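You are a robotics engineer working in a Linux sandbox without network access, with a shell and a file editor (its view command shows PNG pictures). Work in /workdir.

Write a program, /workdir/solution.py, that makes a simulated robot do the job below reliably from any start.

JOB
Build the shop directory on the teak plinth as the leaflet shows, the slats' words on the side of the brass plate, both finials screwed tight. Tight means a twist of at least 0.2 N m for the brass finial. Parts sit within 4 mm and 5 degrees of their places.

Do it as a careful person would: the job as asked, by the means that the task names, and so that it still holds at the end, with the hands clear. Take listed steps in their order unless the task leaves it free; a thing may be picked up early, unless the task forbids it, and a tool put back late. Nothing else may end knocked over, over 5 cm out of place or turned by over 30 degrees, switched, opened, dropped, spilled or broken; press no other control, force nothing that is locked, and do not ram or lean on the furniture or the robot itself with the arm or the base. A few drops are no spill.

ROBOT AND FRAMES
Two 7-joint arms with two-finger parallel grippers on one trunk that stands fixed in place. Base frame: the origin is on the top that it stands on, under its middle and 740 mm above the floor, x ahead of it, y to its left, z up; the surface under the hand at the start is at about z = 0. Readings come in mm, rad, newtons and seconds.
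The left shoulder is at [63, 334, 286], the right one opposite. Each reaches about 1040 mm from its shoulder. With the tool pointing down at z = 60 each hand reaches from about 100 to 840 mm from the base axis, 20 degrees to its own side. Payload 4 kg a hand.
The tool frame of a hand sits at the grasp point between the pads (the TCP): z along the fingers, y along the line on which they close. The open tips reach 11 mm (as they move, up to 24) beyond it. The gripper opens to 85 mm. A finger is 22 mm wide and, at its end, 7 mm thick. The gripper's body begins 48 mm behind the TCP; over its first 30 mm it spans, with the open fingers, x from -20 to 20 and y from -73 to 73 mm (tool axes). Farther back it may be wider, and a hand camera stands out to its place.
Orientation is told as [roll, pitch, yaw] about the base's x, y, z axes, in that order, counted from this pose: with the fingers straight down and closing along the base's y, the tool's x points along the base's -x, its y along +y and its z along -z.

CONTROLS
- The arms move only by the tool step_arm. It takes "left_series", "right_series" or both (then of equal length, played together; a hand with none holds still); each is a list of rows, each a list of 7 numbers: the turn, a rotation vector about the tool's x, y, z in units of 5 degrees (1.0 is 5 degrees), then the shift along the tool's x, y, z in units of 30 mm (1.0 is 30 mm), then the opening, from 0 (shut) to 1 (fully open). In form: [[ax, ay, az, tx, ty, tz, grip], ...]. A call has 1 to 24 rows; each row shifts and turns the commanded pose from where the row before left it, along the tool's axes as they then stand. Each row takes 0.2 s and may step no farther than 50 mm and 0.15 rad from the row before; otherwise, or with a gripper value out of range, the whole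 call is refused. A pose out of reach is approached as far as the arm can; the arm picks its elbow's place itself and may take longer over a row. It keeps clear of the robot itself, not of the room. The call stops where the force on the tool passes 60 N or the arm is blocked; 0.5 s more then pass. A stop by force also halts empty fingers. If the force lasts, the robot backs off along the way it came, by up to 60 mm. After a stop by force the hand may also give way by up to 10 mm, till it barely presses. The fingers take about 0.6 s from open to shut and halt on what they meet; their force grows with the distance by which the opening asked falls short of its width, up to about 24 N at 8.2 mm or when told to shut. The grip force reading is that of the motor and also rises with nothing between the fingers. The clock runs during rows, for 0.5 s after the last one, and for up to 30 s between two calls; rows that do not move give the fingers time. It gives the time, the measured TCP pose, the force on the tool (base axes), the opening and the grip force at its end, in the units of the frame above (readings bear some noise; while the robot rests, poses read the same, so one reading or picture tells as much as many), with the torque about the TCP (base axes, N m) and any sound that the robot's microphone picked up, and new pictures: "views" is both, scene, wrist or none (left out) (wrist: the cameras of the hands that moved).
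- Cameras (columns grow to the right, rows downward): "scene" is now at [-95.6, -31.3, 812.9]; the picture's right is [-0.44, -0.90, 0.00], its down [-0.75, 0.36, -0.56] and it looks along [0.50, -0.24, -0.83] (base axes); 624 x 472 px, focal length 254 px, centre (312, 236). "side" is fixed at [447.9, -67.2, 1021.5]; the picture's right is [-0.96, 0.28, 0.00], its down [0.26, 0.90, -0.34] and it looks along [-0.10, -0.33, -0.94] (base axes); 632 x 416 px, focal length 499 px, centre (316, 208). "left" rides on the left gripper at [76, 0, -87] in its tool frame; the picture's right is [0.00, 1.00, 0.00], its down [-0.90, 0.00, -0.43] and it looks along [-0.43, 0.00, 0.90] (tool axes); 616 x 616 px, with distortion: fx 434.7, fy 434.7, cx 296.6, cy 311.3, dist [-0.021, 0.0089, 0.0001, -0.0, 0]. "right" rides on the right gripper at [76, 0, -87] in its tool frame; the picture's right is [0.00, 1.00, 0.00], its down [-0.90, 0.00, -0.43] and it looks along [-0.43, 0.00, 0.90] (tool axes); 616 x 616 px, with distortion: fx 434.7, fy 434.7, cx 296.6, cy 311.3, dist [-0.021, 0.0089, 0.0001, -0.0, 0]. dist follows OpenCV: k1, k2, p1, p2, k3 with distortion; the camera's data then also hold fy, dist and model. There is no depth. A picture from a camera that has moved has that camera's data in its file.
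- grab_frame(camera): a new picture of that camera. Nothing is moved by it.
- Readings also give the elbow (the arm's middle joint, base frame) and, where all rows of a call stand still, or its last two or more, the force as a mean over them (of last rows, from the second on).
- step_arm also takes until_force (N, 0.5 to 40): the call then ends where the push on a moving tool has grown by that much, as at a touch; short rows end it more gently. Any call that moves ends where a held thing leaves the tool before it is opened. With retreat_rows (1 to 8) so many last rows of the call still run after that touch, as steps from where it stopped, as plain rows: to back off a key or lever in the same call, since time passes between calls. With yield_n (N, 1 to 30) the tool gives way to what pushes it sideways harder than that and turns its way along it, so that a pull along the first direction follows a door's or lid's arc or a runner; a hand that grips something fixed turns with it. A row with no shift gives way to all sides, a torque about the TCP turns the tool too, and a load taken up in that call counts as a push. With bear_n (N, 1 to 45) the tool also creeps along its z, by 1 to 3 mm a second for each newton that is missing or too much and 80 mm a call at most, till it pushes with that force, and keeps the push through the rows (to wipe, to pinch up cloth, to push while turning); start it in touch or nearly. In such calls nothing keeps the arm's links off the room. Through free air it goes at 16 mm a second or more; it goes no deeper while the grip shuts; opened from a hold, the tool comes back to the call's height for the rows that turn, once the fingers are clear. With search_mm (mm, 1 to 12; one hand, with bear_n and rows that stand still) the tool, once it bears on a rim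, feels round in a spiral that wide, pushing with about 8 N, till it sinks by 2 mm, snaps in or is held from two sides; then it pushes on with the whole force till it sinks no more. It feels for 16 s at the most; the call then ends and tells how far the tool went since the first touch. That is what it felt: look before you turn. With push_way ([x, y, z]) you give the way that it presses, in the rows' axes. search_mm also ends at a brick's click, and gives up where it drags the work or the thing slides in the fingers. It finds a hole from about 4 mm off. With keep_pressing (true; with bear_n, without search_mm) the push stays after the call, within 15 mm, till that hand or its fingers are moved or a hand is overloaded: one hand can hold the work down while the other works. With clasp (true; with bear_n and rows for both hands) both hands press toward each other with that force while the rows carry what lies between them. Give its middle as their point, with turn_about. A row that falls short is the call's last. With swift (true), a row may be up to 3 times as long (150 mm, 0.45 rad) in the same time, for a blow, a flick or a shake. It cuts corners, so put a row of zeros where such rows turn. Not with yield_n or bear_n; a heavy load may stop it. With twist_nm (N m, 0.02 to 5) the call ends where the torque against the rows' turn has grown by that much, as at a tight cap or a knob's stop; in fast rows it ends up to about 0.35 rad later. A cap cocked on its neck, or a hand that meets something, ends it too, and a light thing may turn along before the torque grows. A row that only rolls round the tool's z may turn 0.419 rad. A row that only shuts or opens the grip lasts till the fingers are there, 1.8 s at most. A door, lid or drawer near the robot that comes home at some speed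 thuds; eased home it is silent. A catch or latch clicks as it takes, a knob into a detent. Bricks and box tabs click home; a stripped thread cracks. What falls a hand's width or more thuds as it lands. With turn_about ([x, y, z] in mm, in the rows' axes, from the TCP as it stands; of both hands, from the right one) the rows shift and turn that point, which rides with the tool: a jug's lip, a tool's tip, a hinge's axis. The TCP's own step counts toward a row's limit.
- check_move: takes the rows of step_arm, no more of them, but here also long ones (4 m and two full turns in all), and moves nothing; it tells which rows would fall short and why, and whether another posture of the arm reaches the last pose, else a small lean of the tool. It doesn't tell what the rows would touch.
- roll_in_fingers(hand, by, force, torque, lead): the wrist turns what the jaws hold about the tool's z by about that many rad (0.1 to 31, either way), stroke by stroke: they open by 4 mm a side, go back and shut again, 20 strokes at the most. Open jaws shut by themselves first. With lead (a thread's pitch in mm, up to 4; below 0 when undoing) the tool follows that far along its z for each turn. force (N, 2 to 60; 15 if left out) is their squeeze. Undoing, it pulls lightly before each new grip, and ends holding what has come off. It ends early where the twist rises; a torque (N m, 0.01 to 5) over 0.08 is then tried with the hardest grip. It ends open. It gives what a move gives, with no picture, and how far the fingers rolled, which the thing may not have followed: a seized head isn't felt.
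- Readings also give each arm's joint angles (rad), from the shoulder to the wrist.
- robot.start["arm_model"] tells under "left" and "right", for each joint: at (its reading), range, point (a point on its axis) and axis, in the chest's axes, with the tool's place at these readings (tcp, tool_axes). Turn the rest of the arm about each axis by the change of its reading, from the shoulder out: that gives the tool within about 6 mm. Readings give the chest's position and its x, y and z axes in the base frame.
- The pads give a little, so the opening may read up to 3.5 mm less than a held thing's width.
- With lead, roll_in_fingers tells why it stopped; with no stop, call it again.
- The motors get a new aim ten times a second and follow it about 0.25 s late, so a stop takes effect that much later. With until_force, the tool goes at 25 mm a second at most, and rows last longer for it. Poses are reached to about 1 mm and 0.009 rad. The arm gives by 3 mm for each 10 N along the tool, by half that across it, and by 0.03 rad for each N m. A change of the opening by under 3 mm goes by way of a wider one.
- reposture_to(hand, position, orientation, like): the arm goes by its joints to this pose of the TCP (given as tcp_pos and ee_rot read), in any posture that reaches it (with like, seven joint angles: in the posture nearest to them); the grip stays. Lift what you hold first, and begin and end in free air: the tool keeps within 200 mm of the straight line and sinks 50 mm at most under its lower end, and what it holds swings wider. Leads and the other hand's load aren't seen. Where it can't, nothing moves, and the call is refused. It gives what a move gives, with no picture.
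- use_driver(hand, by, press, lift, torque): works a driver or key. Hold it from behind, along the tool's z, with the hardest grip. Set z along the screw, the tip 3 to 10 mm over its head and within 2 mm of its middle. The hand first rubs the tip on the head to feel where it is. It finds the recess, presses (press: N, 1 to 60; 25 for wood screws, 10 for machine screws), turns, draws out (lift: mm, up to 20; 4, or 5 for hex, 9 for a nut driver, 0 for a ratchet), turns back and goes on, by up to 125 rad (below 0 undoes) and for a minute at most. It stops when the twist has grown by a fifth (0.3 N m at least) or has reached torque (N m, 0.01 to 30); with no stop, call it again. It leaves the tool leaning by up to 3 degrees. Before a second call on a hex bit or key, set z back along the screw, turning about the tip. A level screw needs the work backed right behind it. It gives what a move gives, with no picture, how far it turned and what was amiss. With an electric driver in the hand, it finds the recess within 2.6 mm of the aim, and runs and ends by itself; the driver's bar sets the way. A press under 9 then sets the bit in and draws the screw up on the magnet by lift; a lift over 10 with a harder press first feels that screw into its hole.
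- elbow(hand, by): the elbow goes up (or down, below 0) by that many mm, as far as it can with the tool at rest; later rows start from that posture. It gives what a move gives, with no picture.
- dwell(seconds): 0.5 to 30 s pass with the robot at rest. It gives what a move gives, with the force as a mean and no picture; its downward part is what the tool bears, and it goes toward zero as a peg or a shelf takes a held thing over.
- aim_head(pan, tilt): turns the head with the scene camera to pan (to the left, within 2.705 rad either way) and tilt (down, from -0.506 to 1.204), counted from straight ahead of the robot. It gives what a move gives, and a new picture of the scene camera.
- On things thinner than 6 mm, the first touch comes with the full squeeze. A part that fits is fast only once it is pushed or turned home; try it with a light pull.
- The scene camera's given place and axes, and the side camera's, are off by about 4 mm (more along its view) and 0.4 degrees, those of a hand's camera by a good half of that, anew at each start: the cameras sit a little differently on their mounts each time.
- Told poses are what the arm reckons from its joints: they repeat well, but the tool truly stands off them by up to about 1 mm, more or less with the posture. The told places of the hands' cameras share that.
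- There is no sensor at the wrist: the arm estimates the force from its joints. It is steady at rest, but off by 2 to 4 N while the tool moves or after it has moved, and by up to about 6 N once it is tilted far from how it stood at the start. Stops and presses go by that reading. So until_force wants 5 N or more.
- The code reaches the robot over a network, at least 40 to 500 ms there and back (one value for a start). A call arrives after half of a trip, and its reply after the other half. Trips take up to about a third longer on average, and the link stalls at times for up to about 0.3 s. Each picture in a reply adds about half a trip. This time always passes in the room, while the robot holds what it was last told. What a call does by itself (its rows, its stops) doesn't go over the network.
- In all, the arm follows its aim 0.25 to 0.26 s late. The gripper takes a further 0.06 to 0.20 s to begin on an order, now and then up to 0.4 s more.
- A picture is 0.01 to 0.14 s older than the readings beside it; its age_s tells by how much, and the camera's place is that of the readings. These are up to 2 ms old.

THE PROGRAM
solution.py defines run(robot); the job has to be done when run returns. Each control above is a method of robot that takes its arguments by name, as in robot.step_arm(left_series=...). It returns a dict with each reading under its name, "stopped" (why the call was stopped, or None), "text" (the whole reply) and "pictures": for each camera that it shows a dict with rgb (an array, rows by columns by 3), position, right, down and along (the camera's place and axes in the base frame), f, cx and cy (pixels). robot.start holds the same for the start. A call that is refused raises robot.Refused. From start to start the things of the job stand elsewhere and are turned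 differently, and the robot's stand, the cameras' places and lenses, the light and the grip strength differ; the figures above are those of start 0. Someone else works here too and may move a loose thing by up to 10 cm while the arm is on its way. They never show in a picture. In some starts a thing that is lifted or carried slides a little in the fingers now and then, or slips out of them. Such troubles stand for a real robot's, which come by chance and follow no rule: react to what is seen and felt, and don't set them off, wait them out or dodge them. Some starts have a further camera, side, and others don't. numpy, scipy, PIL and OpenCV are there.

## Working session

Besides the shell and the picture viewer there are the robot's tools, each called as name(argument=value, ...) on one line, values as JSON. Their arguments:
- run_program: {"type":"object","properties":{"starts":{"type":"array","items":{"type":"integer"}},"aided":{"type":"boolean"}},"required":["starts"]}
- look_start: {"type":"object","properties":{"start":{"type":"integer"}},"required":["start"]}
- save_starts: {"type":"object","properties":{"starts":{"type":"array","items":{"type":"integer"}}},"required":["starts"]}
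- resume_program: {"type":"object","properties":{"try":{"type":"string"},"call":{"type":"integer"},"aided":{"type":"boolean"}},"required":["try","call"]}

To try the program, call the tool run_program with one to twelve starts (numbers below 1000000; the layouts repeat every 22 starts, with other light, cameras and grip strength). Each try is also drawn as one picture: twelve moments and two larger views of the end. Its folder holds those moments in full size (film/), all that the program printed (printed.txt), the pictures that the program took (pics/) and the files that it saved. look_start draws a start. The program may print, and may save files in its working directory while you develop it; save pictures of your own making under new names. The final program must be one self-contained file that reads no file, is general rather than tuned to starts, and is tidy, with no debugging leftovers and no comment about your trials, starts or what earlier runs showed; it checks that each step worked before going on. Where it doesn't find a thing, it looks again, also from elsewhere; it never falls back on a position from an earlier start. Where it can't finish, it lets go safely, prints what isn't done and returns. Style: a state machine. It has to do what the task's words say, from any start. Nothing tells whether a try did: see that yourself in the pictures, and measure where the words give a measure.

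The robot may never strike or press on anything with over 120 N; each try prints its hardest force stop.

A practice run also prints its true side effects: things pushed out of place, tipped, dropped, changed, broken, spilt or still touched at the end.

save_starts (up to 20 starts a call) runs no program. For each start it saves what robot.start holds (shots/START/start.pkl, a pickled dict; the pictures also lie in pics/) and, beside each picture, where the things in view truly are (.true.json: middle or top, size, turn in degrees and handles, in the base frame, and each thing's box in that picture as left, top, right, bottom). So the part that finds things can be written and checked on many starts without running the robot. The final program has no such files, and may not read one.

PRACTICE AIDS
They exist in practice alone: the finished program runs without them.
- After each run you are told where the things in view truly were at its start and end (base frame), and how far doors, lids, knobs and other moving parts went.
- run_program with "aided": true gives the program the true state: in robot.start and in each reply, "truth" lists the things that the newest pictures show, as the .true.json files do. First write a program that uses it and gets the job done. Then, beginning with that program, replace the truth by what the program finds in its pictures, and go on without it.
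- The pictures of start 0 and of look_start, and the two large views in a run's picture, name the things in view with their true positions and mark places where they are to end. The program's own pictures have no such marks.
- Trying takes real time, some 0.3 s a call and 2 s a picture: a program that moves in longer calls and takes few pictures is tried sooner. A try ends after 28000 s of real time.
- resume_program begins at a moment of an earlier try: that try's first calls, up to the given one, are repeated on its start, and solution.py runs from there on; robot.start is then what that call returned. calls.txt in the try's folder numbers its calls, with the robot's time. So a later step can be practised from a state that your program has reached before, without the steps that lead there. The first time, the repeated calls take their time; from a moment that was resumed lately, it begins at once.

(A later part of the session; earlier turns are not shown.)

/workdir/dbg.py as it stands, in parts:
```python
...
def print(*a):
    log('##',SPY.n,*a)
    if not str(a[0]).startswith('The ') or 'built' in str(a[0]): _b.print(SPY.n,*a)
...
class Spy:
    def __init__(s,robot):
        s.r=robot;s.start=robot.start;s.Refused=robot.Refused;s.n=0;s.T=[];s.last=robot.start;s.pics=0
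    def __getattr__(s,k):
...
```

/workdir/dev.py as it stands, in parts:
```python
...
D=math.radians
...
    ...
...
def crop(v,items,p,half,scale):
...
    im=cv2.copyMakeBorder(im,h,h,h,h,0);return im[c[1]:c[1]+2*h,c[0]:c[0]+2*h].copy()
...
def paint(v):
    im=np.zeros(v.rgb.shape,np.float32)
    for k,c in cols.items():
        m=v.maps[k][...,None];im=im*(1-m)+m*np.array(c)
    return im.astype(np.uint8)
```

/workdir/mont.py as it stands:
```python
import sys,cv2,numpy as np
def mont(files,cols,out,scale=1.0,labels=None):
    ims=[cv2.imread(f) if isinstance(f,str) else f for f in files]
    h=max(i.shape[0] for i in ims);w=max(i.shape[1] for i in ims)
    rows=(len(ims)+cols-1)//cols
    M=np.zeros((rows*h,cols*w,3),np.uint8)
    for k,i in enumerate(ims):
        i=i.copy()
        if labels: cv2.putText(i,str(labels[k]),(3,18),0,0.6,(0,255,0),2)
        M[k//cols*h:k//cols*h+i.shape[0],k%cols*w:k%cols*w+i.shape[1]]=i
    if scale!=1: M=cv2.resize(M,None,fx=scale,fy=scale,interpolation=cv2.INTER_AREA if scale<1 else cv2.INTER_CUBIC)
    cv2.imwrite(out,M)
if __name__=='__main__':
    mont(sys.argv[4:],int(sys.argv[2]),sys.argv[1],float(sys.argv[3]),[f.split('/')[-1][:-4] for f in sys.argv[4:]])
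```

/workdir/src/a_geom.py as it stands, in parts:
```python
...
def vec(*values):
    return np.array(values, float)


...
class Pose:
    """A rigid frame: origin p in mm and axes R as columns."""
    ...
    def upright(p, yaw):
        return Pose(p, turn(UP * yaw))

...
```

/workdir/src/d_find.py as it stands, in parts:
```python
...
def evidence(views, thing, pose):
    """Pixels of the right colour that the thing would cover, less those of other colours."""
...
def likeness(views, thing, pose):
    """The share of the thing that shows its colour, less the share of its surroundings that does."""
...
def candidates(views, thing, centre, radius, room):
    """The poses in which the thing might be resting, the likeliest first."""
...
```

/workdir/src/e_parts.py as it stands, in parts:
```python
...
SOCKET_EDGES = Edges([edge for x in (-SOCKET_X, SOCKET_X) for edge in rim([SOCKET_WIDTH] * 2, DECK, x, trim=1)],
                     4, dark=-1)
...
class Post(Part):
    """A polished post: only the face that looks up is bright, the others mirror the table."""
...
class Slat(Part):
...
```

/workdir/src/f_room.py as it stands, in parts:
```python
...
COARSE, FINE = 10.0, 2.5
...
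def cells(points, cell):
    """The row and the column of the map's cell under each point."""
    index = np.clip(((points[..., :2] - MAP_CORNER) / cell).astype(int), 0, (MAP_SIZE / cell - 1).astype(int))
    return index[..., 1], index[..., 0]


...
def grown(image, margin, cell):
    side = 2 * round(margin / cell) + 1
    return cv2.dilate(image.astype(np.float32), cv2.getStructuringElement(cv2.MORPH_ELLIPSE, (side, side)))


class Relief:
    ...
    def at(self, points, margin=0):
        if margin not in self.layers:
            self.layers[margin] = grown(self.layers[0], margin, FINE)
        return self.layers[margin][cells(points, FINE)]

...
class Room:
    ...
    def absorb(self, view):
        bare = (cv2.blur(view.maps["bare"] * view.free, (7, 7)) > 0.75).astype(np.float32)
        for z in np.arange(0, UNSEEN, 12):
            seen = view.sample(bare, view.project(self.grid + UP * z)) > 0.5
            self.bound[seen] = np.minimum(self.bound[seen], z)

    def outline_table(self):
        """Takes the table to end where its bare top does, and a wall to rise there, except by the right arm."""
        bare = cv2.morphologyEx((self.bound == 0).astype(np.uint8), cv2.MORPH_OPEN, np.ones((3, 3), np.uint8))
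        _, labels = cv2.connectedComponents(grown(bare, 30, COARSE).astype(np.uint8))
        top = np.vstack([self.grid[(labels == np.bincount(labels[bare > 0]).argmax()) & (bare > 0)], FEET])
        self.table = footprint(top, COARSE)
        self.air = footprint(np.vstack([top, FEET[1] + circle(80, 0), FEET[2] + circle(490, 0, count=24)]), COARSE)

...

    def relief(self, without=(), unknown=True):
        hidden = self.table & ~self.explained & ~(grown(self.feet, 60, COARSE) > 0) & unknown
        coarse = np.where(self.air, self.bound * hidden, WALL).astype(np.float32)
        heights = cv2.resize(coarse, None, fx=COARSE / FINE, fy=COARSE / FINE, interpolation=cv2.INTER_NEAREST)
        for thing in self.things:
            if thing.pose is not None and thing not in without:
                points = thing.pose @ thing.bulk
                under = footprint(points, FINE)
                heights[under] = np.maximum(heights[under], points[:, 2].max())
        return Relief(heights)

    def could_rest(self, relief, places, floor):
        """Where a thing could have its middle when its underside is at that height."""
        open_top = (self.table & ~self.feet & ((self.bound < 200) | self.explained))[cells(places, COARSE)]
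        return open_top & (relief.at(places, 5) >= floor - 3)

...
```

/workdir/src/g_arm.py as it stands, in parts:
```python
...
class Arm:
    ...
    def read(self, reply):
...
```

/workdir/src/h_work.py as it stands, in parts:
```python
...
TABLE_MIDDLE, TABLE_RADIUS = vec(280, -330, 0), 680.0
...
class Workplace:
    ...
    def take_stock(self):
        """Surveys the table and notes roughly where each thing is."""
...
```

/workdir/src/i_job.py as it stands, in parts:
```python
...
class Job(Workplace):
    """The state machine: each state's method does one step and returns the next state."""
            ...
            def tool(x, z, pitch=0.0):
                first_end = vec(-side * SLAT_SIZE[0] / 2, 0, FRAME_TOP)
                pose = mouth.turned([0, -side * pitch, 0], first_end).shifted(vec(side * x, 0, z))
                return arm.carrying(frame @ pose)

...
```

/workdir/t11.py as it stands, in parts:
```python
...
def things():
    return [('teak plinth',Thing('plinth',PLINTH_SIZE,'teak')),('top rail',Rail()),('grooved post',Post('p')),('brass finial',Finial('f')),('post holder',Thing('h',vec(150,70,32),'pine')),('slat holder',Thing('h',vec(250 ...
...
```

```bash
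            if n in('LOCATE','RECOVER','FIND_PLINTH','REGRASP','PLAN'): snapshot(job)
        trace(Job,'on_'+_s.name.lower(),_st)
def _truth(P):
    t=min(SPY.T,key=lambda t:norm(np.array(t['centre'])-P.p),default=None) if P else None
    return '' if t is None else 'TRUE %s d%s y%.1f t%s'%(t['name'],P.p-t['centre'],t['yaw'],t.get('tilt'))
trace(Workplace,'best_fit',after=lambda P,s,views,t,g:log('  fit',t.name,show(P),'like %.2f'%likeness(views,t,P) if P else '','from',show(g),_truth(P)))
trace(Workplace,'take_stock',after=lambda r,s:[log('  stock',t.name,show(t.pose)) for t in s.room.things])
trace(Workplace,'survey',lambda s:log('  SURVEY'))
trace(Workplace,'pick',lambda s,a,p,g:log('  pick',a.side,p.name,'grasp',g.p,'lean%.0f'%math.degrees((p.pose@g).lean)),lambda r,s,a,p,g:log('  picked',SPY.n,a.opening))
trace(Workplace,'put_down',lambda s,a,P:log('  put',a.side,show(P),'lean%.0f'%math.degrees(a.carrying(P).lean)))
trace(Arm,'push',after=lambda r,a,g,**k:log('   push',SPY.n,a.pose.p,'short %.1f'%r,'F',np.array(SPY.last[a.side+'_contact_force'])))
def _ml(s,v): s._h=s.right.held
trace(Job,'measure_load',_ml,lambda r,s,v:log('   load share %.2f'%r,'d',(s._h.inverse()@s.right.held).p,np.degrees(rotvec_of(s._h.R.T@s.right.held.R))))
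trace(Job,'measure_plinth',after=lambda r,s,v:log('   plinth',show(s.plinth.pose)))
def restore(job,d):
    P=lambda x:None if x is None else Pose(*x)
    by={t.name:t for t in job.room.things}
    for k,(p,f,r) in d['things'].items(): by[k].pose,by[k].fitted,by[k].read=P(p),f,r
    for k,v in d['room'].items(): setattr(job.room,k,v)
    job.room.bound=job.room.bound.astype(np.float32)
    for a in job.arms:
        e=d['arms'][a.side];a.mount,a.table_hue,a.grip,a.load,a.held,a.held_opening,a.aim,a.shoulder=P(e['mount']),e['hue'],e['grip'],by.get(e['load']),P(e['held']),e['ho'],P(e['aim']),e['shoulder']
    job.part=by.get(d['part']);job.stock_taken=True;SPY.n=d['n']
RESUME=None
def experiment(job): pass
def run(robot):
    global SPY,JOB
    SPY=Spy(robot);JOB=Job(SPY);JOB.state=''
    try:
        if RESUME:
            import zlib,base64
            d=pickle.loads(zlib.decompress(base64.b64decode(RESUME)));restore(JOB,d)
            JOB.on_take_stock=lambda:experiment(JOB) or State[d['state']]
        JOB.run()
    except Exception:
        log(traceback.format_exc());_b.print(traceback.format_exc()[-600:])
    log('END call',SPY.n,'t',SPY.last['time_s'],'cpu',time.process_time())
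E
cat > build.sh <<'E'
# usage: build.sh [extra files...]
cat src/*.py dbg.py "$@" > solution.py; python -m py_compile solution.py
E
cat > dev.py <<'E'
import glob,pickle,re,zlib,sys,time
for f in sorted(glob.glob('src/*.py')): exec(compile((open('src/a_geom.py').read().split('# ---')[0] if 0 else '')+open(f).read(),f,'exec'))
from mont import mont
D=math.radians
np.set_printoptions(precision=2,suppress=True,linewidth=170)
def stream(f):
    with open(f,'rb') as h:
        while True:
            try: yield pickle.load(h)
            except EOFError: return
PO=lambda x:None if x is None else Pose(*x)
def mk(d):
    v=View.__new__(View);v.rgb=(cv2.imdecode(d['jpg'],1) if 'jpg' in d else d['rgb']).astype(np.float32);v.camera=Pose(*d['cam']);v.tool=Pose(*d['tool']);v.focal=d['focal'];v.centre=d['centre'];v.dist=d['dist']
    v.table_hue=d.get('table_hue',TABLE_HUE);v.tone=cv2.GaussianBlur(np.log(v.rgb+20),(0,0),0.6);v.free=np.ones(v.rgb.shape[:2],np.float32);v.x=d
    if 'free' in d: v.free=d['free'].astype(np.float32)
    else:
        for c in finger_hulls(d['opening']): v.hide(v.tool@c)
    v.things={k:PO(p) for k,p in d.get('things',{}).items()}
    return v
def R(run): return sorted(glob.glob('runs/%s*'%run))[0]
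class Views:
    def __init__(s,run): s.d=list(stream(R(run)+'/views.pkl'))
    def __getitem__(s,i): return [mk(s.d[k]) for k in i] if isinstance(i,(list,tuple,range)) else mk(s.d[i])
    def where(s,**k): return [i for i,d in enumerate(s.d) if all((b in (d[a] or '')) if isinstance(b,str) else d[a]==b for a,b in k.items())]
def snaps(run): return [pickle.loads(zlib.decompress(z)) for z in stream(R(run)+'/snaps.pkl')]
def bgr(v): return np.ascontiguousarray(v.rgb[...,::-1]).astype(np.uint8)
def draw(view,items,scale=1):
    im=bgr(view)
    if scale!=1: im=cv2.resize(im,None,fx=scale,fy=scale,interpolation=cv2.INTER_CUBIC)
    for E,P in items:
        pts=E.points[E.facing(P.inverse()@view.camera.p)][:,::2].reshape(-1,3) if isinstance(E,Edges) else E
        for uv in view.project(P@pts):
            x,y=np.round((uv+.5)*scale-.5).astype(int)
            if 0<=x<im.shape[1] and 0<=y<im.shape[0]: im[y,x]=(0,255,0)
    return im
def crop(v,items,p,half,scale):
    im=draw(v,items,scale);c=(np.clip(v.project(p),0,615)*scale).astype(int);h=int(half*scale)
    im=cv2.copyMakeBorder(im,h,h,h,h,0);return im[c[1]:c[1]+2*h,c[0]:c[0]+2*h].copy()
class FakeRobot:
    Refused=Trouble
    start=pickle.load(open('shots/0/start.pkl','rb'))
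def job_of(d):
    job=Job(FakeRobot());by={t.name:t for t in job.room.things}
    for k,(p,f,r) in d['things'].items(): by[k].pose,by[k].fitted,by[k].read=PO(p),f,r
    for k,v in d['room'].items(): setattr(job.room,k,v)
    job.room.bound=job.room.bound.astype(np.float32)
    for a in job.arms:
        e=d['arms'][a.side];a.mount,a.table_hue,a.grip,a.load,a.held,a.aim,a.shoulder=PO(e['mount']),e['hue'],e['grip'],by.get(e['load']),PO(e['held']),PO(e['aim']),e['shoulder'];a.pose=a.aim
    job.part=by.get(d['part']);job.by=by;return job
def show(P): return 'None' if P is None else '%s y%.1f t%.1f %s'%(np.round(P.p,1),math.degrees(P.yaw),math.degrees(P.tilt),''.join('%s%s'%('+' if v>0 else '-',c) for v,c in zip(P.top,'xyz') if v))
def mapimg(job):
    h=job.room.relief().layers[0];im=cv2.applyColorMap(np.clip(np.sqrt(h/300)*255,0,255).astype(np.uint8),cv2.COLORMAP_TURBO);im[h>1000]=90
    im[(cv2.resize(job.room.table.astype(np.uint8),None,fx=4,fy=4,interpolation=0)==0)&(h==0)]=200
    return np.ascontiguousarray(im[::-1])
cols=dict(bare=(60,60,60),pine=(120,170,170),teak=(30,70,150),white=(255,255,255),black=(120,0,120),red=(0,0,255),yellow=(0,255,255),green=(0,255,0),blue=(255,0,0),brass=(0,160,255))
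def paint(v):
    im=np.zeros(v.rgb.shape,np.float32)
    for k,c in cols.items():
        m=v.maps[k][...,None];im=im*(1-m)+m*np.array(c)
    return im.astype(np.uint8)
E
cat > mkres.py <<'E'
# usage: mkres.py RUN CALL -> resume.py holding the last snapshot at or before CALL
from dev import *
import base64
d=[d for d in snaps(sys.argv[1]) if d['n']<=int(sys.argv[2])][-1]
open('resume.py','w').write('RESUME=%r\n'%base64.b64encode(zlib.compress(pickle.dumps(d))).decode());print(R(sys.argv[1]),'call',d['n'],d['state'],d['part'])
E
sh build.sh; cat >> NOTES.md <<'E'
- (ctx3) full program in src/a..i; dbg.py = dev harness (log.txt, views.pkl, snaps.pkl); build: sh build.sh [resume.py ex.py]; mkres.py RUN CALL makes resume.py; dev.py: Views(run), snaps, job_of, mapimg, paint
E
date
```

```text
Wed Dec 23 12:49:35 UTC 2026
```

run_program(starts=[5], aided=true)

```text
start 5: the program crashed; ended at 62 s after 30 calls; force stops 0; side effects: none; picture: runs/016_start5/film.png
truly, at the start (base frame, mm): teak plinth middle [381.0, -387.0, 20.0], turned -60.0 degrees; top rail middle [415.0, -685.0, 7.0], turned -61.0 degrees; grooved post middle [658.0, -468.0, 112.0], turned -44.0 degrees; grooved post middle [716.0, -523.0, 112.0], turned -44.0 degrees; name slat middle [86.0, -116.0, 21.0], turned -39.0 degrees; name slat middle [33.0, -182.0, 21.0], turned -39.0 degrees; name slat middle [165.0, -18.0, 21.0], turned -39.0 degrees; name slat middle [113.0, -84.0, 21.0], turned -39.0 degrees; name slat middle [60.0, -149.0, 21.0], turned -39.0 degrees; name slat middle [139.0, -51.0, 21.0], turned -39.0 degrees; brass finial middle [537.0, -533.0, 12.0], turned -42.0 degrees; brass finial middle [504.0, -587.0, 12.0], turned -24.0 degrees; directory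 leaflet middle [530.0, -165.0, 133.0], turned -47.0 degrees; post holder middle [687.0, -495.0, 16.0], turned -44.0 degrees
truly, at the end (base frame, mm): teak plinth middle [381.0, -387.0, 20.0], turned -60.0 degrees; top rail middle [415.0, -685.0, 7.0], turned -61.0 degrees; grooved post middle [658.0, -468.0, 112.0], turned -44.0 degrees; grooved post middle [716.0, -523.0, 112.0], turned -44.0 degrees; name slat middle [86.0, -116.0, 21.0], turned -39.0 degrees; name slat middle [33.0, -182.0, 21.0], turned -39.0 degrees; name slat middle [165.0, -18.0, 21.0], turned -39.0 degrees; name slat middle [113.0, -84.0, 21.0], turned -39.0 degrees; name slat middle [60.0, -149.0, 21.0], turned -39.0 degrees; name slat middle [139.0, -51.0, 21.0], turned -39.0 degrees; brass finial middle [537.0, -533.0, 12.0], turned -42.0 degrees; brass finial middle [504.0, -587.0, 12.0], turned -24.0 degrees; directory leaflet middle [530.0, -165.0, 133.0], turned -47.0 degrees; reflective tape roll middle [269.0, 240.0, 13.0], turned -45.0 degrees; post holder middle [687.0, -495.0, 16.0], turned -44.0 degrees
Traceback (most recent call last):
  File "solution.py", line 1868, in run
    JOB.run()
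    ~~~~~~~^^
  File "solution.py", line 1547, in run
    state = getattr(self, "on_" + state.name.lower())()
  File "solution.py", line 1815, in g
    if before: before(self,*a,**k)
               ~~~~~~^^^^^^^^^^^^^
  File "solution.py", line 1834, in _st
    job.state=n;log('== %s call %d t=%.0f cpu=%.0f %s'%(n,SPY.n,SPY.last['time_s'],time.process_time(),job.part.name if job.part else ''))
                                                                ~~~~~~~~^^^^^^^^^^
KeyError: 'time_s'

Traceback (most recent call last):
  File "solution.py", line 1871, in run
    log('END call',SPY.n,'t',SPY.last['time_s'],'cpu',time.process_time())
                             ~~~~~~~~^^^^^^^^^^
KeyError: 'time_s'
```

```bash
cd /workdir; sed -i 's/^            s.last=r$/            s.last=r if "time_s" in r else s.last/' dbg.py; sh build.sh; wc -l src/*; cat runs/016*/log.txt | cut -c1-220
```

```text
  136 src/a_geom.py
  222 src/b_view.py
   81 src/c_hand.py
  116 src/d_find.py
  329 src/e_parts.py
  108 src/f_room.py
  178 src/g_arm.py
  351 src/h_work.py
  255 src/i_job.py
 1776 total
== TAKE_STOCK call 0 t=0 cpu=1 
  SURVEY
   view 0 call 3 left [207.4  25.4 450.4] lean34 roll-0
   view 1 call 21 right [  32.  -673.8  450. ] lean34 roll0
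   view 2 call 21 right [  32.  -673.8  450. ] lean34 roll0
   view 3 call 21 right [  32.  -673.8  450. ] lean34 roll0
   view 4 call 21 right [  32.  -673.8  450. ] lean34 roll0
   view 5 call 21 right [  32.  -673.8  450. ] lean34 roll0
  stock plinth [ 381.4 -385.8   19.5] y120.3 t0.0 +z
  stock slat rack [ 748.6 -523.7    8.5] y50.1 t0.0 +z
  stock post holder None
  stock first post [ 713.4 -523.1  100. ] y44.4 t0.0 +z
  stock second post [ 655.7 -467.   100. ] y46.1 t0.0 +z
  stock blue slat [  82.3 -115.7   21. ] y141.7 t0.0 +z
  stock yellow slat [  33.1 -185.5   21. ] y140.2 t0.0 +z
  stock green slat [160.3 -16.1  21. ] y141.7 t0.0 +z
  stock white slat [ 917.5 -585.2    3. ] y158.3 t0.0 -y
  stock red slat [  49.5 -155.6   21. ] y141.3 t0.0 +z
  stock black slat [ 879.6 -621.5   21. ] y99.5 t0.0 +z
  stock top rail [ 414.6 -685.     7. ] y117.8 t0.0 +z
  stock first finial [ 503.1 -586.3   12. ] y10.5 t0.0 +z
  stock second finial [ 535.2 -532.7   12. ] y-68.4 t0.0 +z
== FIND_PLINTH call 23 t=36 cpu=18 
   view 6 call 26 right [ 449.7 -373.4  234.9] lean9 roll14
   view 7 call 30 right [ 321.2 -420.8  234.2] lean9 roll-123
  fit plinth [ 381.1 -386.4   19.5] y119.9 t0.0 +z like 0.67 from [ 381.4 -385.8   19.5] y120.3 t0.0 +z TRUE teak plinth d[ 0.1  0.6 -0.5] y-60.0 t0
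Traceback (most recent call last):
  File "solution.py", line 1868, in run
    JOB.run()
    ~~~~~~~^^
  File "solution.py", line 1547, in run
    state = getattr(self, "on_" + state.name.lower())()
  File "solution.py", line 1815, in g
    if before: before(self,*a,**k)
               ~~~~~~^^^^^^^^^^^^^
  File "solution.py", line 1834, in _st
    job.state=n;log('== %s call %d t=%.0f cpu=%.0f %s'%(n,SPY.n,SPY.last['time_s'],time.process_time(),job.part.name if job.part else ''))
                                                                ~~~~~~~~^^^^^^^^^^
KeyError: 'time_s'
```

```bash
cd /workdir; cat > t12.py <<'E'
from dev import *
V=Views('016');j=job_of(snaps('016')[0])
ims=[bgr(v) for v in V[range(6)]]+[cv2.resize(mapimg(j),(544,616))]+[bgr(V[7])]+[paint(v) for v in V[[0,1,3,4]]]
mont(ims,4,'tmp/m.png',0.62)
E
python t12.py
```

```text
(no output)
```

View /workdir/tmp/m.png

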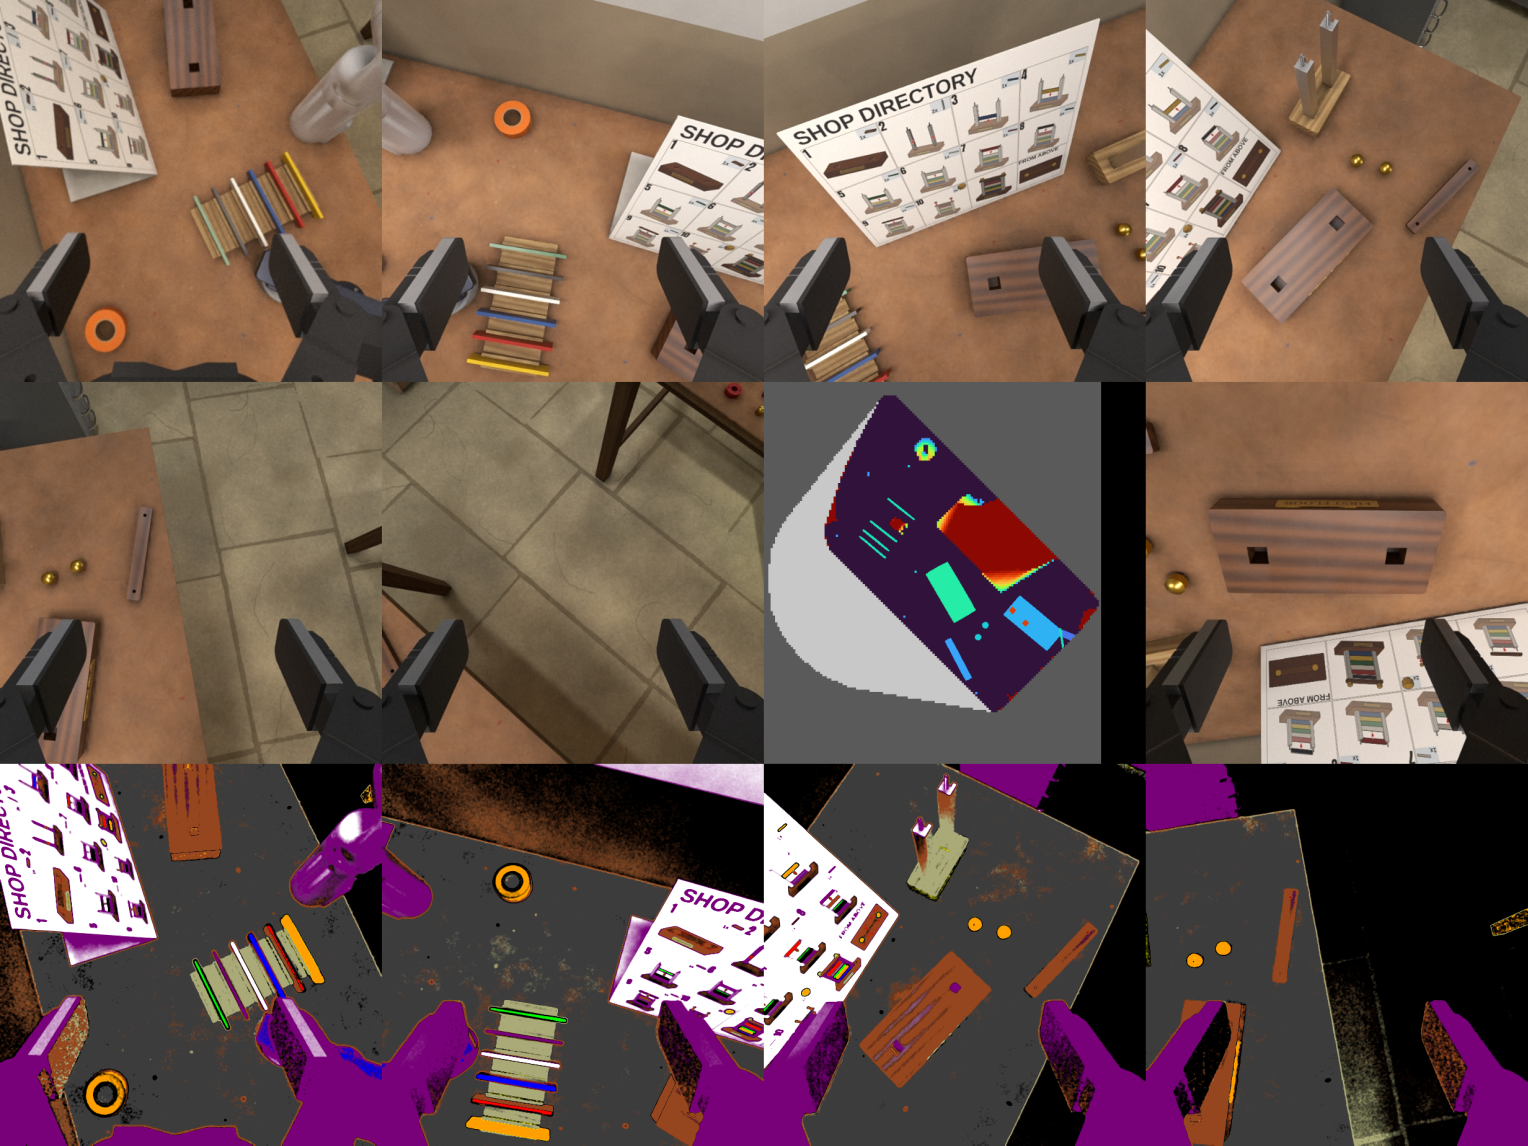

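```bash
cd /workdir; python - <<'E'
s=open('src/f_room.py').read()
s=s.replace('''        open_top = (self.table & ~self.feet & ((self.bound < 200) | self.explained))[cells(places, COARSE)]
        return open_top & (relief.at(places, 5) >= floor - 3)''','''        open_top = self.table & ~self.feet & (grown(self.bound == 0, 70, COARSE) > 0)
        return open_top[cells(places, COARSE)] & (relief.at(places, 5) >= floor - 3)''')
s=s.replace("def relief(self, without=(), unknown=True):","def relief(self, without=()):").replace(" > 0) & unknown"," > 0)")
open('src/f_room.py','w').write(s)
E
cat > t13.py <<'E'
from dev import *
for run in sys.argv[1:]:
  for r in sorted(glob.glob('runs/%s*'%run)):
    V=Views(r[5:]);vs=V[V.where(state='TAKE_STOCK')];j=Job(FakeRobot())
    def sv():
        for v in vs: j.room.absorb(v)
        j.room.outline_table();return vs
    j.survey=sv;t0=time.time();j.take_stock();print(r,'%.0fs'%(time.time()-t0))
    for t in j.room.things: print('  ',t.name,show(t.pose),t.pose and '%.2f'%likeness(vs,t,t.pose))
E
python t13.py 016; sh build.sh
```

```text
runs/016_start5 16s
   plinth [ 381.5 -386.6   19.5] y120.1 t0.0 +z 0.83
   slat rack [ 747.6 -522.     8.5] y50.0 t0.0 +z 0.49
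   post holder None None
   first post [ 713.4 -523.1  100. ] y44.4 t0.0 +z 0.76
   second post [ 655.7 -467.   100. ] y46.1 t0.0 +z 0.74
   blue slat [  84.7 -117.8   21. ] y140.0 t0.0 +z 0.55
   yellow slat [  33.1 -185.5   21. ] y140.2 t0.0 +z 0.71
   green slat [166.  -18.1  21. ] y140.4 t0.0 +z 0.43
   white slat [ 830.3 -527.5    3. ] y136.3 t0.0 -y 0.25
   red slat [  49.5 -155.6   21. ] y141.3 t0.0 +z 0.24
   black slat [ 875.7 -631.6   21. ] y91.7 t0.0 +z 0.21
   top rail [ 414.6 -685.     7. ] y117.8 t0.0 +z 0.84
   first finial [ 503.1 -586.3   12. ] y10.5 t0.0 +z 0.86
   second finial [ 535.2 -532.7   12. ] y-68.4 t0.0 +z 0.85
```

run_program(starts=[5], aided=true)

```text
start 5: the program ran to its end; ended at 884 s after 467 calls; force stops 0; side effects: none; picture: runs/017_start5/film.png
truly, at the start (base frame, mm): teak plinth middle [381.0, -387.0, 20.0], turned -60.0 degrees; top rail middle [415.0, -685.0, 7.0], turned -61.0 degrees; grooved post middle [658.0, -468.0, 112.0], turned -44.0 degrees; grooved post middle [716.0, -523.0, 112.0], turned -44.0 degrees; name slat middle [86.0, -116.0, 21.0], turned -39.0 degrees; name slat middle [33.0, -182.0, 21.0], turned -39.0 degrees; name slat middle [165.0, -18.0, 21.0], turned -39.0 degrees; name slat middle [113.0, -84.0, 21.0], turned -39.0 degrees; name slat middle [60.0, -149.0, 21.0], turned -39.0 degrees; name slat middle [139.0, -51.0, 21.0], turned -39.0 degrees; brass finial middle [537.0, -533.0, 12.0], turned -42.0 degrees; brass finial middle [504.0, -587.0, 12.0], turned -24.0 degrees; directory leaflet middle [530.0, -165.0, 133.0], turned -47.0 degrees; post holder middle [687.0, -495.0, 16.0], turned -44.0 degrees
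truly, at the end (base frame, mm): teak plinth middle [381.0, -387.0, 20.0], turned -60.0 degrees; top rail middle [415.0, -685.0, 7.0], turned -61.0 degrees; grooved post middle [342.0, -318.0, 115.0], turned -60.0 degrees; grooved post middle [421.0, -455.0, 115.0], turned 120.0 degrees; name slat middle [381.0, -386.0, 52.0], turned 120.0 degrees; name slat middle [29.0, -183.0, 21.0], turned -40.0 degrees; name slat middle [162.0, -20.0, 21.0], turned -39.0 degrees; name slat middle [109.0, -85.0, 21.0], turned -39.0 degrees; name slat middle [56.0, -150.0, 21.0], turned -40.0 degrees; name slat middle [136.0, -53.0, 21.0], turned -39.0 degrees; brass finial middle [537.0, -533.0, 12.0], turned -42.0 degrees; brass finial middle [504.0, -587.0, 12.0], turned -24.0 degrees; reflective tape roll middle [269.0, 240.0, 13.0], turned -45.0 degrees
194 Trouble: the blue slat does not go into the grooves.
375 Trouble: no hand can get at the blue slat.
390 Trouble: no hand can get at the blue slat.
407 Trouble: no hand can get at the blue slat.
428 Trouble: no hand can get at the blue slat.
446 Trouble: no hand can get at the blue slat.
467 Not done: blue slat, yellow slat, green slat, white slat, red slat, black slat, top rail, first finial, second finial.
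```

```bash
cd /workdir; grep -v "   view\|stock" runs/017*/log.txt | cut -c1-200 | head -130
```

```text
== TAKE_STOCK call 0 t=0 cpu=1 
  SURVEY
== FIND_PLINTH call 23 t=36 cpu=19 
  fit plinth [ 381.1 -386.5   19.5] y119.9 t0.0 +z like 0.67 from [ 382.2 -386.2   19.5] y120.6 t0.0 +z TRUE teak plinth d[ 0.1  0.5 -0.5] y-60.0 t0
== CHOOSE call 30 t=62 cpu=20 
== LOCATE call 30 t=62 cpu=20 first post
  fit first post [ 658.  -467.5  100.6] y-44.2 t0.0 +z like 0.64 from [ 655.9 -466.2  100. ] y48.3 t0.0 +z TRUE grooved post d[ -0.    0.5 -11.4] y-44.0 t0
== PLAN call 36 t=72 cpu=20 first post
== FIT call 37 t=72 cpu=20 first post
  pick right first post grasp [ 0.  0. 80.] lean0
   push 43 [ 657.9 -467.1  180.7] short 0.1 F [-0.1  1.4  1.4]
  picked 45 22.0
   load share 0.77 d [ 0.  -2.8 -2.6] [-1.1  0.  -0. ]
   plinth [ 380.1 -387.1   19. ] y-60.2 t0.0 +z
   push 51 [ 343.1 -317.5  209.4] short -0.2 F [ 2.4  2.4 20.8]
   STOP 52 stopped in row 5 (right hand): the force on the tool changed by as much as was asked; the 
   push 52 [ 343.3 -317.1  202.7] short 23.2 F [ 0.   1.8 -1.5]
   push 53 [ 342.2 -318.1  220.7] short -0.1 F [ 0.1  1.2 -2.7]
   load share 0.67 d [ 0.1 -4.2  0.1] [-2.7 -0.1  0. ]
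   plinth [ 380.4 -386.9   18.8] y-60.2 t0.0 +z
   push 57 [ 342.9 -317.3  210. ] short 0.4 F [-0.5  1.9 -1.2]
   STOP 58 stopped in row 6 (right hand): the force on the tool changed by as much as was asked; the 
   push 58 [ 343.3 -316.9  201.4] short 21.9 F [ 0.9  0.3 -1.5]
   push 59 [ 342.1 -317.8  220.2] short 0.3 F [-0.7  1.3 -2.4]
   load share 0.77 d [ 0.  -1.7  2. ] [-2.7  0.   0. ]
   plinth [ 380.4 -387.1   18.9] y-60.2 t0.0 +z
   push 63 [ 341.9 -320.3  207.7] short 0.0 F [-0.3  1.7 -1.4]
   push 64 [ 341.1 -318.7  177.7] short 0.1 F [ 0.1  1.2 -1. ]
== LOCATE call 66 t=119 cpu=21 first post
  fit first post [ 341.5 -318.2  103.2] y-60.2 t0.0 +z like 0.72 from [ 341.2 -318.5  101.8] y-60.2 t0.0 +z TRUE grooved post d[ -0.5  -0.2 -11.8] y-60.0 t0
## 73 The first post is in place.
== CHOOSE call 73 t=130 cpu=21 first post
== LOCATE call 73 t=130 cpu=21 second post
  fit second post [ 715.3 -523.1  100.2] y-44.2 t0.0 +z like 0.72 from [ 713.7 -522.7  100. ] y45.8 t0.0 +z TRUE grooved post d[ -0.7  -0.1 -11.8] y-44.0 t0
== PLAN call 80 t=143 cpu=22 second post
== FIT call 81 t=143 cpu=22 second post
  pick right second post grasp [ 0.  0. 80.] lean0
   push 88 [ 714.9 -523.   179.6] short -0.6 F [-1.   1.7  0.5]
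  picked 90 22.0
   load share 0.93 d [ 0.2  1.  -1. ] [-0.2 -0.3 -0. ]
   plinth [ 380.5 -386.2   19.3] y-60.2 t0.0 +z
   push 97 [ 420.6 -453.6  208.6] short 0.4 F [ 0.4  2.1 -1.5]
   STOP 98 stopped in row 11 (right hand): the force on the tool changed by as much as was asked; the
   push 98 [ 421.1 -453.8  182.9] short 4.7 F [-1.3  0.1 -0.6]
== LOCATE call 100 t=181 cpu=22 second post
  fit second post [ 420.6 -454.9  103.4] y119.4 t0.0 +z like 0.77 from [ 419.8 -454.8  102.2] y119.8 t0.0 +z TRUE grooved post d[ -0.4   0.1 -11.6] y120.0 t0
## 107 The second post is in place.
== CHOOSE call 107 t=193 cpu=22 second post
== LOCATE call 107 t=193 cpu=22 blue slat
   no 113 left hand would fall short: row 12 (row 12: the arm would meet the robot's body; short by 64.0 mm and 0.0 rad; no clear posture reaches the last pose from here; it does w
  fit blue slat [  85.  -118.3   21.1] y140.9 t13.2 +z like 0.86 from [  85.1 -116.6   21. ] y140.7 t0.0 +z TRUE name slat d[-1.  -2.3  0.1] y-39.0 t0
== PLAN call 117 t=211 cpu=23 blue slat
== REGRASP call 119 t=217 cpu=23 blue slat
   no 120 left hand would fall short: row 4, 5, 6 (row 4: the arm would meet the robot's body; short by 115.0 mm and 0.471 rad; no clear posture reaches the last pose from here; it
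   no 121 left hand would fall short: row 4, 5, 6 (row 4: the arm would meet the robot's body; short by 115.0 mm and 0.471 rad; no clear posture reaches the last pose from here; it
   no 122 left hand would fall short: row 4, 5, 6 (row 4: the arm would meet the robot's body; short by 121.0 mm and 0.489 rad; no clear posture reaches the last pose from here; it
   no 123 left hand would fall short: row 4, 5, 6 (row 4: the arm would meet the robot's body; short by 77.0 mm and 0.349 rad; no clear posture reaches the last pose from here; it 
   no 124 left hand would fall short: row 4, 5, 6 (row 4: the arm would meet the robot's body; short by 75.0 mm and 0.349 rad; no clear posture reaches the last pose from here; it 
  pick left blue slat grasp [-68.2  -0.   15.7] lean40
   push 132 [ 140.  -159.    37.2] short 0.6 F [ 0.2 -1.8  0. ]
  picked 134 6.1
  put left [275.  55.  13.] y0.0 t0.0 +z lean38
   push 139 [207.6  54.2  29.7] short 2.0 F [-2.  -1.9  7.1]
   TEXT 141 left hand out of reach, approached as far as the arm can: row 7 (row 7: the arm would meet the robot's body; short by 7.0 mm and 0.0 rad)
== LOCATE call 141 t=256 cpu=25 blue slat
   no 145 right hand would fall short: row 11, 12 (row 11: joint 1 at its end (1 is at the shoulder); short by 124.0 mm and 0.384 rad; another posture of the arm reaches the last p
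   no 146 right hand would fall short: row 10, 11, 12 (row 10: joint 1 at its end (1 is at the shoulder); short by 131.0 mm and 0.314 rad; another posture of the arm reaches the la
  fit blue slat [277.2  54.9  13. ] y0.1 t0.0 +z like 0.88 from [275.  55.  13.] y0.0 t0.0 +z TRUE name slat d[-0.8  0.9  0. ] y-180.0 t0
== PLAN call 153 t=276 cpu=25 blue slat
== PLAN call 161 t=290 cpu=25 blue slat
== FIT call 164 t=294 cpu=25 blue slat
  pick right blue slat grasp [-36.   0.  23.] lean0
   push 171 [243.1  53.3  36.2] short 0.2 F [-0.3  0.5  1.3]
  picked 173 6.1
   load share 0.95 d [-1.  -0.  -1.1] [-0.1  2.9 -0.1]
   push 180 [ 363.2 -356.3  211.6] short 0.3 F [-0.2  1.5  1.1]
   load share 0.66 d [-2.9 -0.   2.6] [-0.   2.9  0.1]
   load share 0.95 d [ 2.5  0.1 -1.3] [-0.  -2.9 -0.1]
   push 186 [ 363.2 -356.   209.8] short -0.4 F [0.5 1.4 0.8]
   load share 0.59 d [-4.6 -0.1  1.9] [0.  4.  0.1]
   load share 0.97 d [ 4.5  0.1 -1.4] [-0.1 -3.8 -0.1]
   push 192 [ 363.6 -356.9  209.5] short -0.4 F [0.4 0.9 1.2]
   load share 0.74 d [-4.8 -0.1  1.7] [0.  3.5 0.1]
## 194 Trouble: the blue slat does not go into the grooves.
== RECOVER call 194 t=360 cpu=26 blue slat
  put right [ 245. -185.   13.] y-90.0 t0.0 +z lean7
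   STOP 200 stopped in row 8 (right hand): the force on the tool changed by as much as was asked; the 
   push 200 [ 245.  -153.4   36.6] short 7.4 F [0.2 2.1 0.8]
== FIND_PLINTH call 202 t=375 cpu=26 blue slat
  fit plinth [ 381.8 -386.8   19.3] y-59.5 t0.0 +z like 0.59 from [ 380.5 -386.2   19.3] y-60.2 t0.0 +z TRUE teak plinth d[ 0.8  0.2 -0.7] y-60.0 t0
== CHOOSE call 211 t=396 cpu=27 blue slat
== LOCATE call 211 t=396 cpu=27 blue slat
   no 218 left hand would fall short: row 10, 11 (row 10: the arm would meet the other arm; short by 4.0 mm and 0.052 rad; no clear posture reaches the last pose from here; it does
   no 219 left hand would fall short: row 11, 12 (row 11: the arm would meet the other arm; short by 14.0 mm and 0.192 rad; no clear posture reaches the last pose from here; it doe
   no 220 left hand would fall short: row 8, 9, 10, 11 (row 8: the arm would meet the other arm; short by 10.0 mm and 0.122 rad; no clear posture reaches the last pose from here; i
  fit blue slat [ 248.4 -193.2   10.4] y-88.9 t8.1 +z like 0.87 from [ 245. -185.   13.] y-90.0 t0.0 +z TRUE name slat d[ 3.4 -3.2 -2.6] y90.0 t0
== PLAN call 223 t=412 cpu=27 blue slat
== REGRASP call 225 t=416 cpu=27 blue slat
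  pick left blue slat grasp [-0.5  0.  19.9] lean8
   push 233 [ 246.  -193.    30.5] short 0.3 F [ 0.1 -0.8  2.4]
  picked 235 6.1
  put left [ 245. -185.   13.] y-90.0 t0.0 +z lean2
   push 238 [ 245.4 -184.6   32.3] short 0.4 F [-0.4 -0.5  2.9]
== LOCATE call 240 t=439 cpu=28 blue slat
   no 246 left hand would fall short: row 10, 11 (row 10: the arm would meet the other arm; short by 3.0 mm and 0.052 rad; no clear posture reaches the last pose from here; it does
   no 247 left hand would fall short: row 11, 12 (row 11: the arm would meet the other arm; short by 15.0 mm and 0.192 rad; no clear posture reaches the last pose from here; it doe
   no 248 left hand would fall short: row 8, 9, 10, 11 (row 8: the arm would meet the other arm; short by 10.0 mm and 0.122 rad; no clear posture reaches the last pose from here; i
  fit blue slat [ 248.9 -182.5    9.9] y-90.3 t8.8 +z like 0.90 from [ 245. -185.   13.] y-90.0 t0.0 +z TRUE name slat d[ 3.9 -1.5 -3.1] y90.0 t0
== PLAN call 251 t=454 cpu=28 blue slat
== REGRASP call 253 t=458 cpu=28 blue slat
  pick left blue slat grasp [-0.   0.  19.9] lean9
   push 261 [ 245.9 -182.7   29.3] short -0.3 F [-0.4 -1.8  1.2]
  picked 263 6.1
  put left [ 245. -185.   13.] y-90.0 t0.0 +z lean0
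   push 266 [ 244.9 -185.1   32.4] short 0.5 F [-1.  -1.5  1. ]
== LOCATE call 268 t=480 cpu=28 blue slat
   no 274 left hand would fall short: row 11 (row 11: the arm would meet the other arm; short by 8.0 mm and 0.122 rad; no clear posture reaches the last pose from here; it does wit
   no 275 left hand would fall short: row 11, 12 (row 11: the arm would meet the other arm; short by 14.0 mm and 0.192 rad; no clear posture reaches the last pose from here; it doe
   no 276 left hand would fall short: row 8, 9, 10, 11 (row 8: the arm would meet the other arm; short by 10.0 mm and 0.122 rad; no clear posture reaches the last pose from here; i
  fit blue slat [ 248.6 -184.1    9.9] y-89.1 t8.3 +z like 0.88 from [ 245. -185.   13.] y-90.0 t0.0 +z TRUE name slat d[ 3.6 -1.1 -3.1] y90.0 t0
== PLAN call 279 t=496 cpu=29 blue slat
== REGRASP call 281 t=500 cpu=29 blue slat
  pick left blue slat grasp [-0.6  0.  19.9] lean8
   push 289 [ 246.4 -184.3   29.8] short 0.0 F [-0.4 -0.3  2.2]
  picked 291 6.1
  put left [ 245. -185.   13.] y-90.0 t0.0 +z lean2
   push 294 [ 245.5 -184.    32.2] short 0.3 F [-0.8 -0.2  1.8]
== LOCATE call 296 t=522 cpu=29 blue slat
   no 302 left hand would fall short: row 11 (row 11: the arm would meet the other arm; short by 8.0 mm and 0.122 rad; no clear posture reaches the last pose from here; it does wit
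   no 303 left hand would fall short: row 11, 12 (row 11: the arm would meet the other arm; short by 14.0 mm and 0.192 rad; no clear posture reaches the last pose from here; it doe
```

```bash
cd /workdir; cat > t12.py <<'E'
from dev import *
V=Views('017');ims=[]
I=V.where(load='first post');print(I)
for i in I:
    v=V[i];P=v.tool@PO(v.x['held']);nx=V[i+1];Q=v.tool@PO(nx.x['held']) if i+1 in I else P
    ims.append(crop(v,[(Post.held_edges,Q),(SOCKET_EDGES,v.things['plinth'])],Q@vec(0,0,-20),75,2.5))
    print([ (t['centre'],t['tilt']) for t in v.x['truth'] if 'post' in t['name']],show(P),show(Q))
I=V.where(load='blue');print(I)
for i in I[:5]:
    v=V[i];P=v.tool@PO(v.x['held']);Q=v.tool@PO(V[i+1].x['held'])
    ims.append(crop(v,[(Slat.held_edges,Q)],Q@vec(-70,0,5),75,2.5))
    print([ (t['centre'],t['tilt']) for t in v.x['truth'] if 'slat' in t['name'] and t['centre'][2]>50],show(P),show(Q))
mont(ims,4,'tmp/m.png',1)
E
python t12.py
```

```text
[11, 12, 13]
[([335.0, -322.0, 145.0], 2), ([716.0, -523.0, 112.0], 0), ([687.0, -495.0, 16.0], 0)] [ 336.6 -321.   144.7] y-60.1 t0.4 +z [ 334.2 -322.4  142.1] y-60.1 t0.9 +z
[([331.0, -324.0, 161.0], 5), ([716.0, -523.0, 112.0], 0), ([687.0, -495.0, 16.0], 0)] [ 333.2 -323.   135.9] y-60.3 t0.3 +z [ 329.6 -325.1  136. ] y-60.3 t2.5 +z
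[([332.0, -323.0, 162.0], 4), ([716.0, -523.0, 112.0], 0), ([687.0, -495.0, 16.0], 0)] [ 331.7 -323.3  135.8] y-60.3 t0.3 +z [ 331.7 -323.3  135.8] y-60.3 t0.3 +z
[29, 30, 31, 32, 33, 34, 53, 54]
[([382.0, -385.0, 237.0], 4)] [ 382.1 -386.6  240.8] y-60.0 t0.1 +z [ 381.6 -385.7  239.6] y-60.0 t2.9 +z
[([381.0, -387.0, 187.0], 1)] [ 381.  -388.   189.2] y-60.1 t0.1 +z [ 379.6 -385.5  191.8] y-60.0 t3.0 +z
[([381.0, -387.0, 242.0], 1)] [ 379.7 -385.2  246.6] y-60.0 t3.0 +z [ 381.  -387.3  245.1] y-60.1 t0.2 +z
[([381.0, -387.0, 185.0], 1)] [ 380.9 -387.3  188.9] y-60.3 t0.3 +z [ 378.6 -383.4  190.8] y-60.3 t4.2 +z
[([381.0, -387.0, 240.0], 1)] [ 378.1 -383.5  245.8] y-60.3 t4.1 +z [ 380.3 -387.2  244.1] y-60.3 t0.4 +z
```

View /workdir/tmp/m.png

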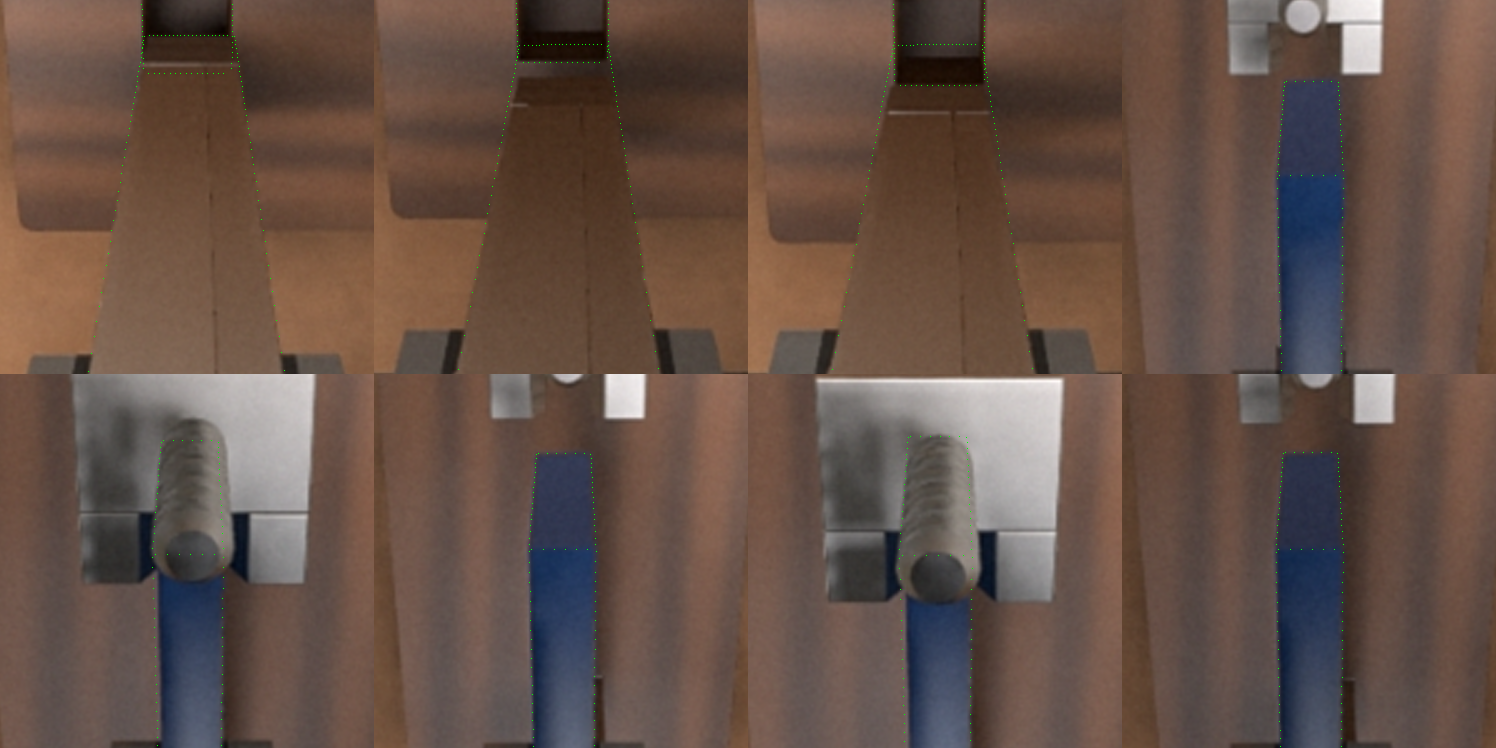

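```bash
cd /workdir; cat > t12.py <<'E'
from dev import *
V=Views('017');ims=[]
for i in (11,13,19):
    v=V[i];print(v.x['load']);ims.append(bgr(v)[200:,130:470])
mont(ims,3,'tmp/m.png',1.2)
vs=V[V.where(state='TAKE_STOCK')];j=Job(FakeRobot())
for v in vs: j.room.absorb(v)
j.room.outline_table()
for P in candidates(vs,j.rack,TABLE_MIDDLE,TABLE_RADIUS,j.room): print(show(P),likeness(vs,j.rack,P),evidence(vs,j.rack,P))
P=Pose.upright((99,-100,8.5),D(-39));print(likeness(vs,j.rack,P),evidence(vs,j.rack,P))
E
python t12.py
```

```text
first post
first post
second post
[ 749.8 -520.7    8.5] y51.6 t0.0 +z 0.4834231355720627 2381.6309509277344
[ 747.9 -521.2    8.5] y50.4 t0.0 +z 0.4833813962653323 2392.7591552734375
[ 749.8 -520.4    8.5] y52.3 t0.0 +z 0.4830472003173852 2384.800308227539
0.6022277991424161 8096.4527587890625
```

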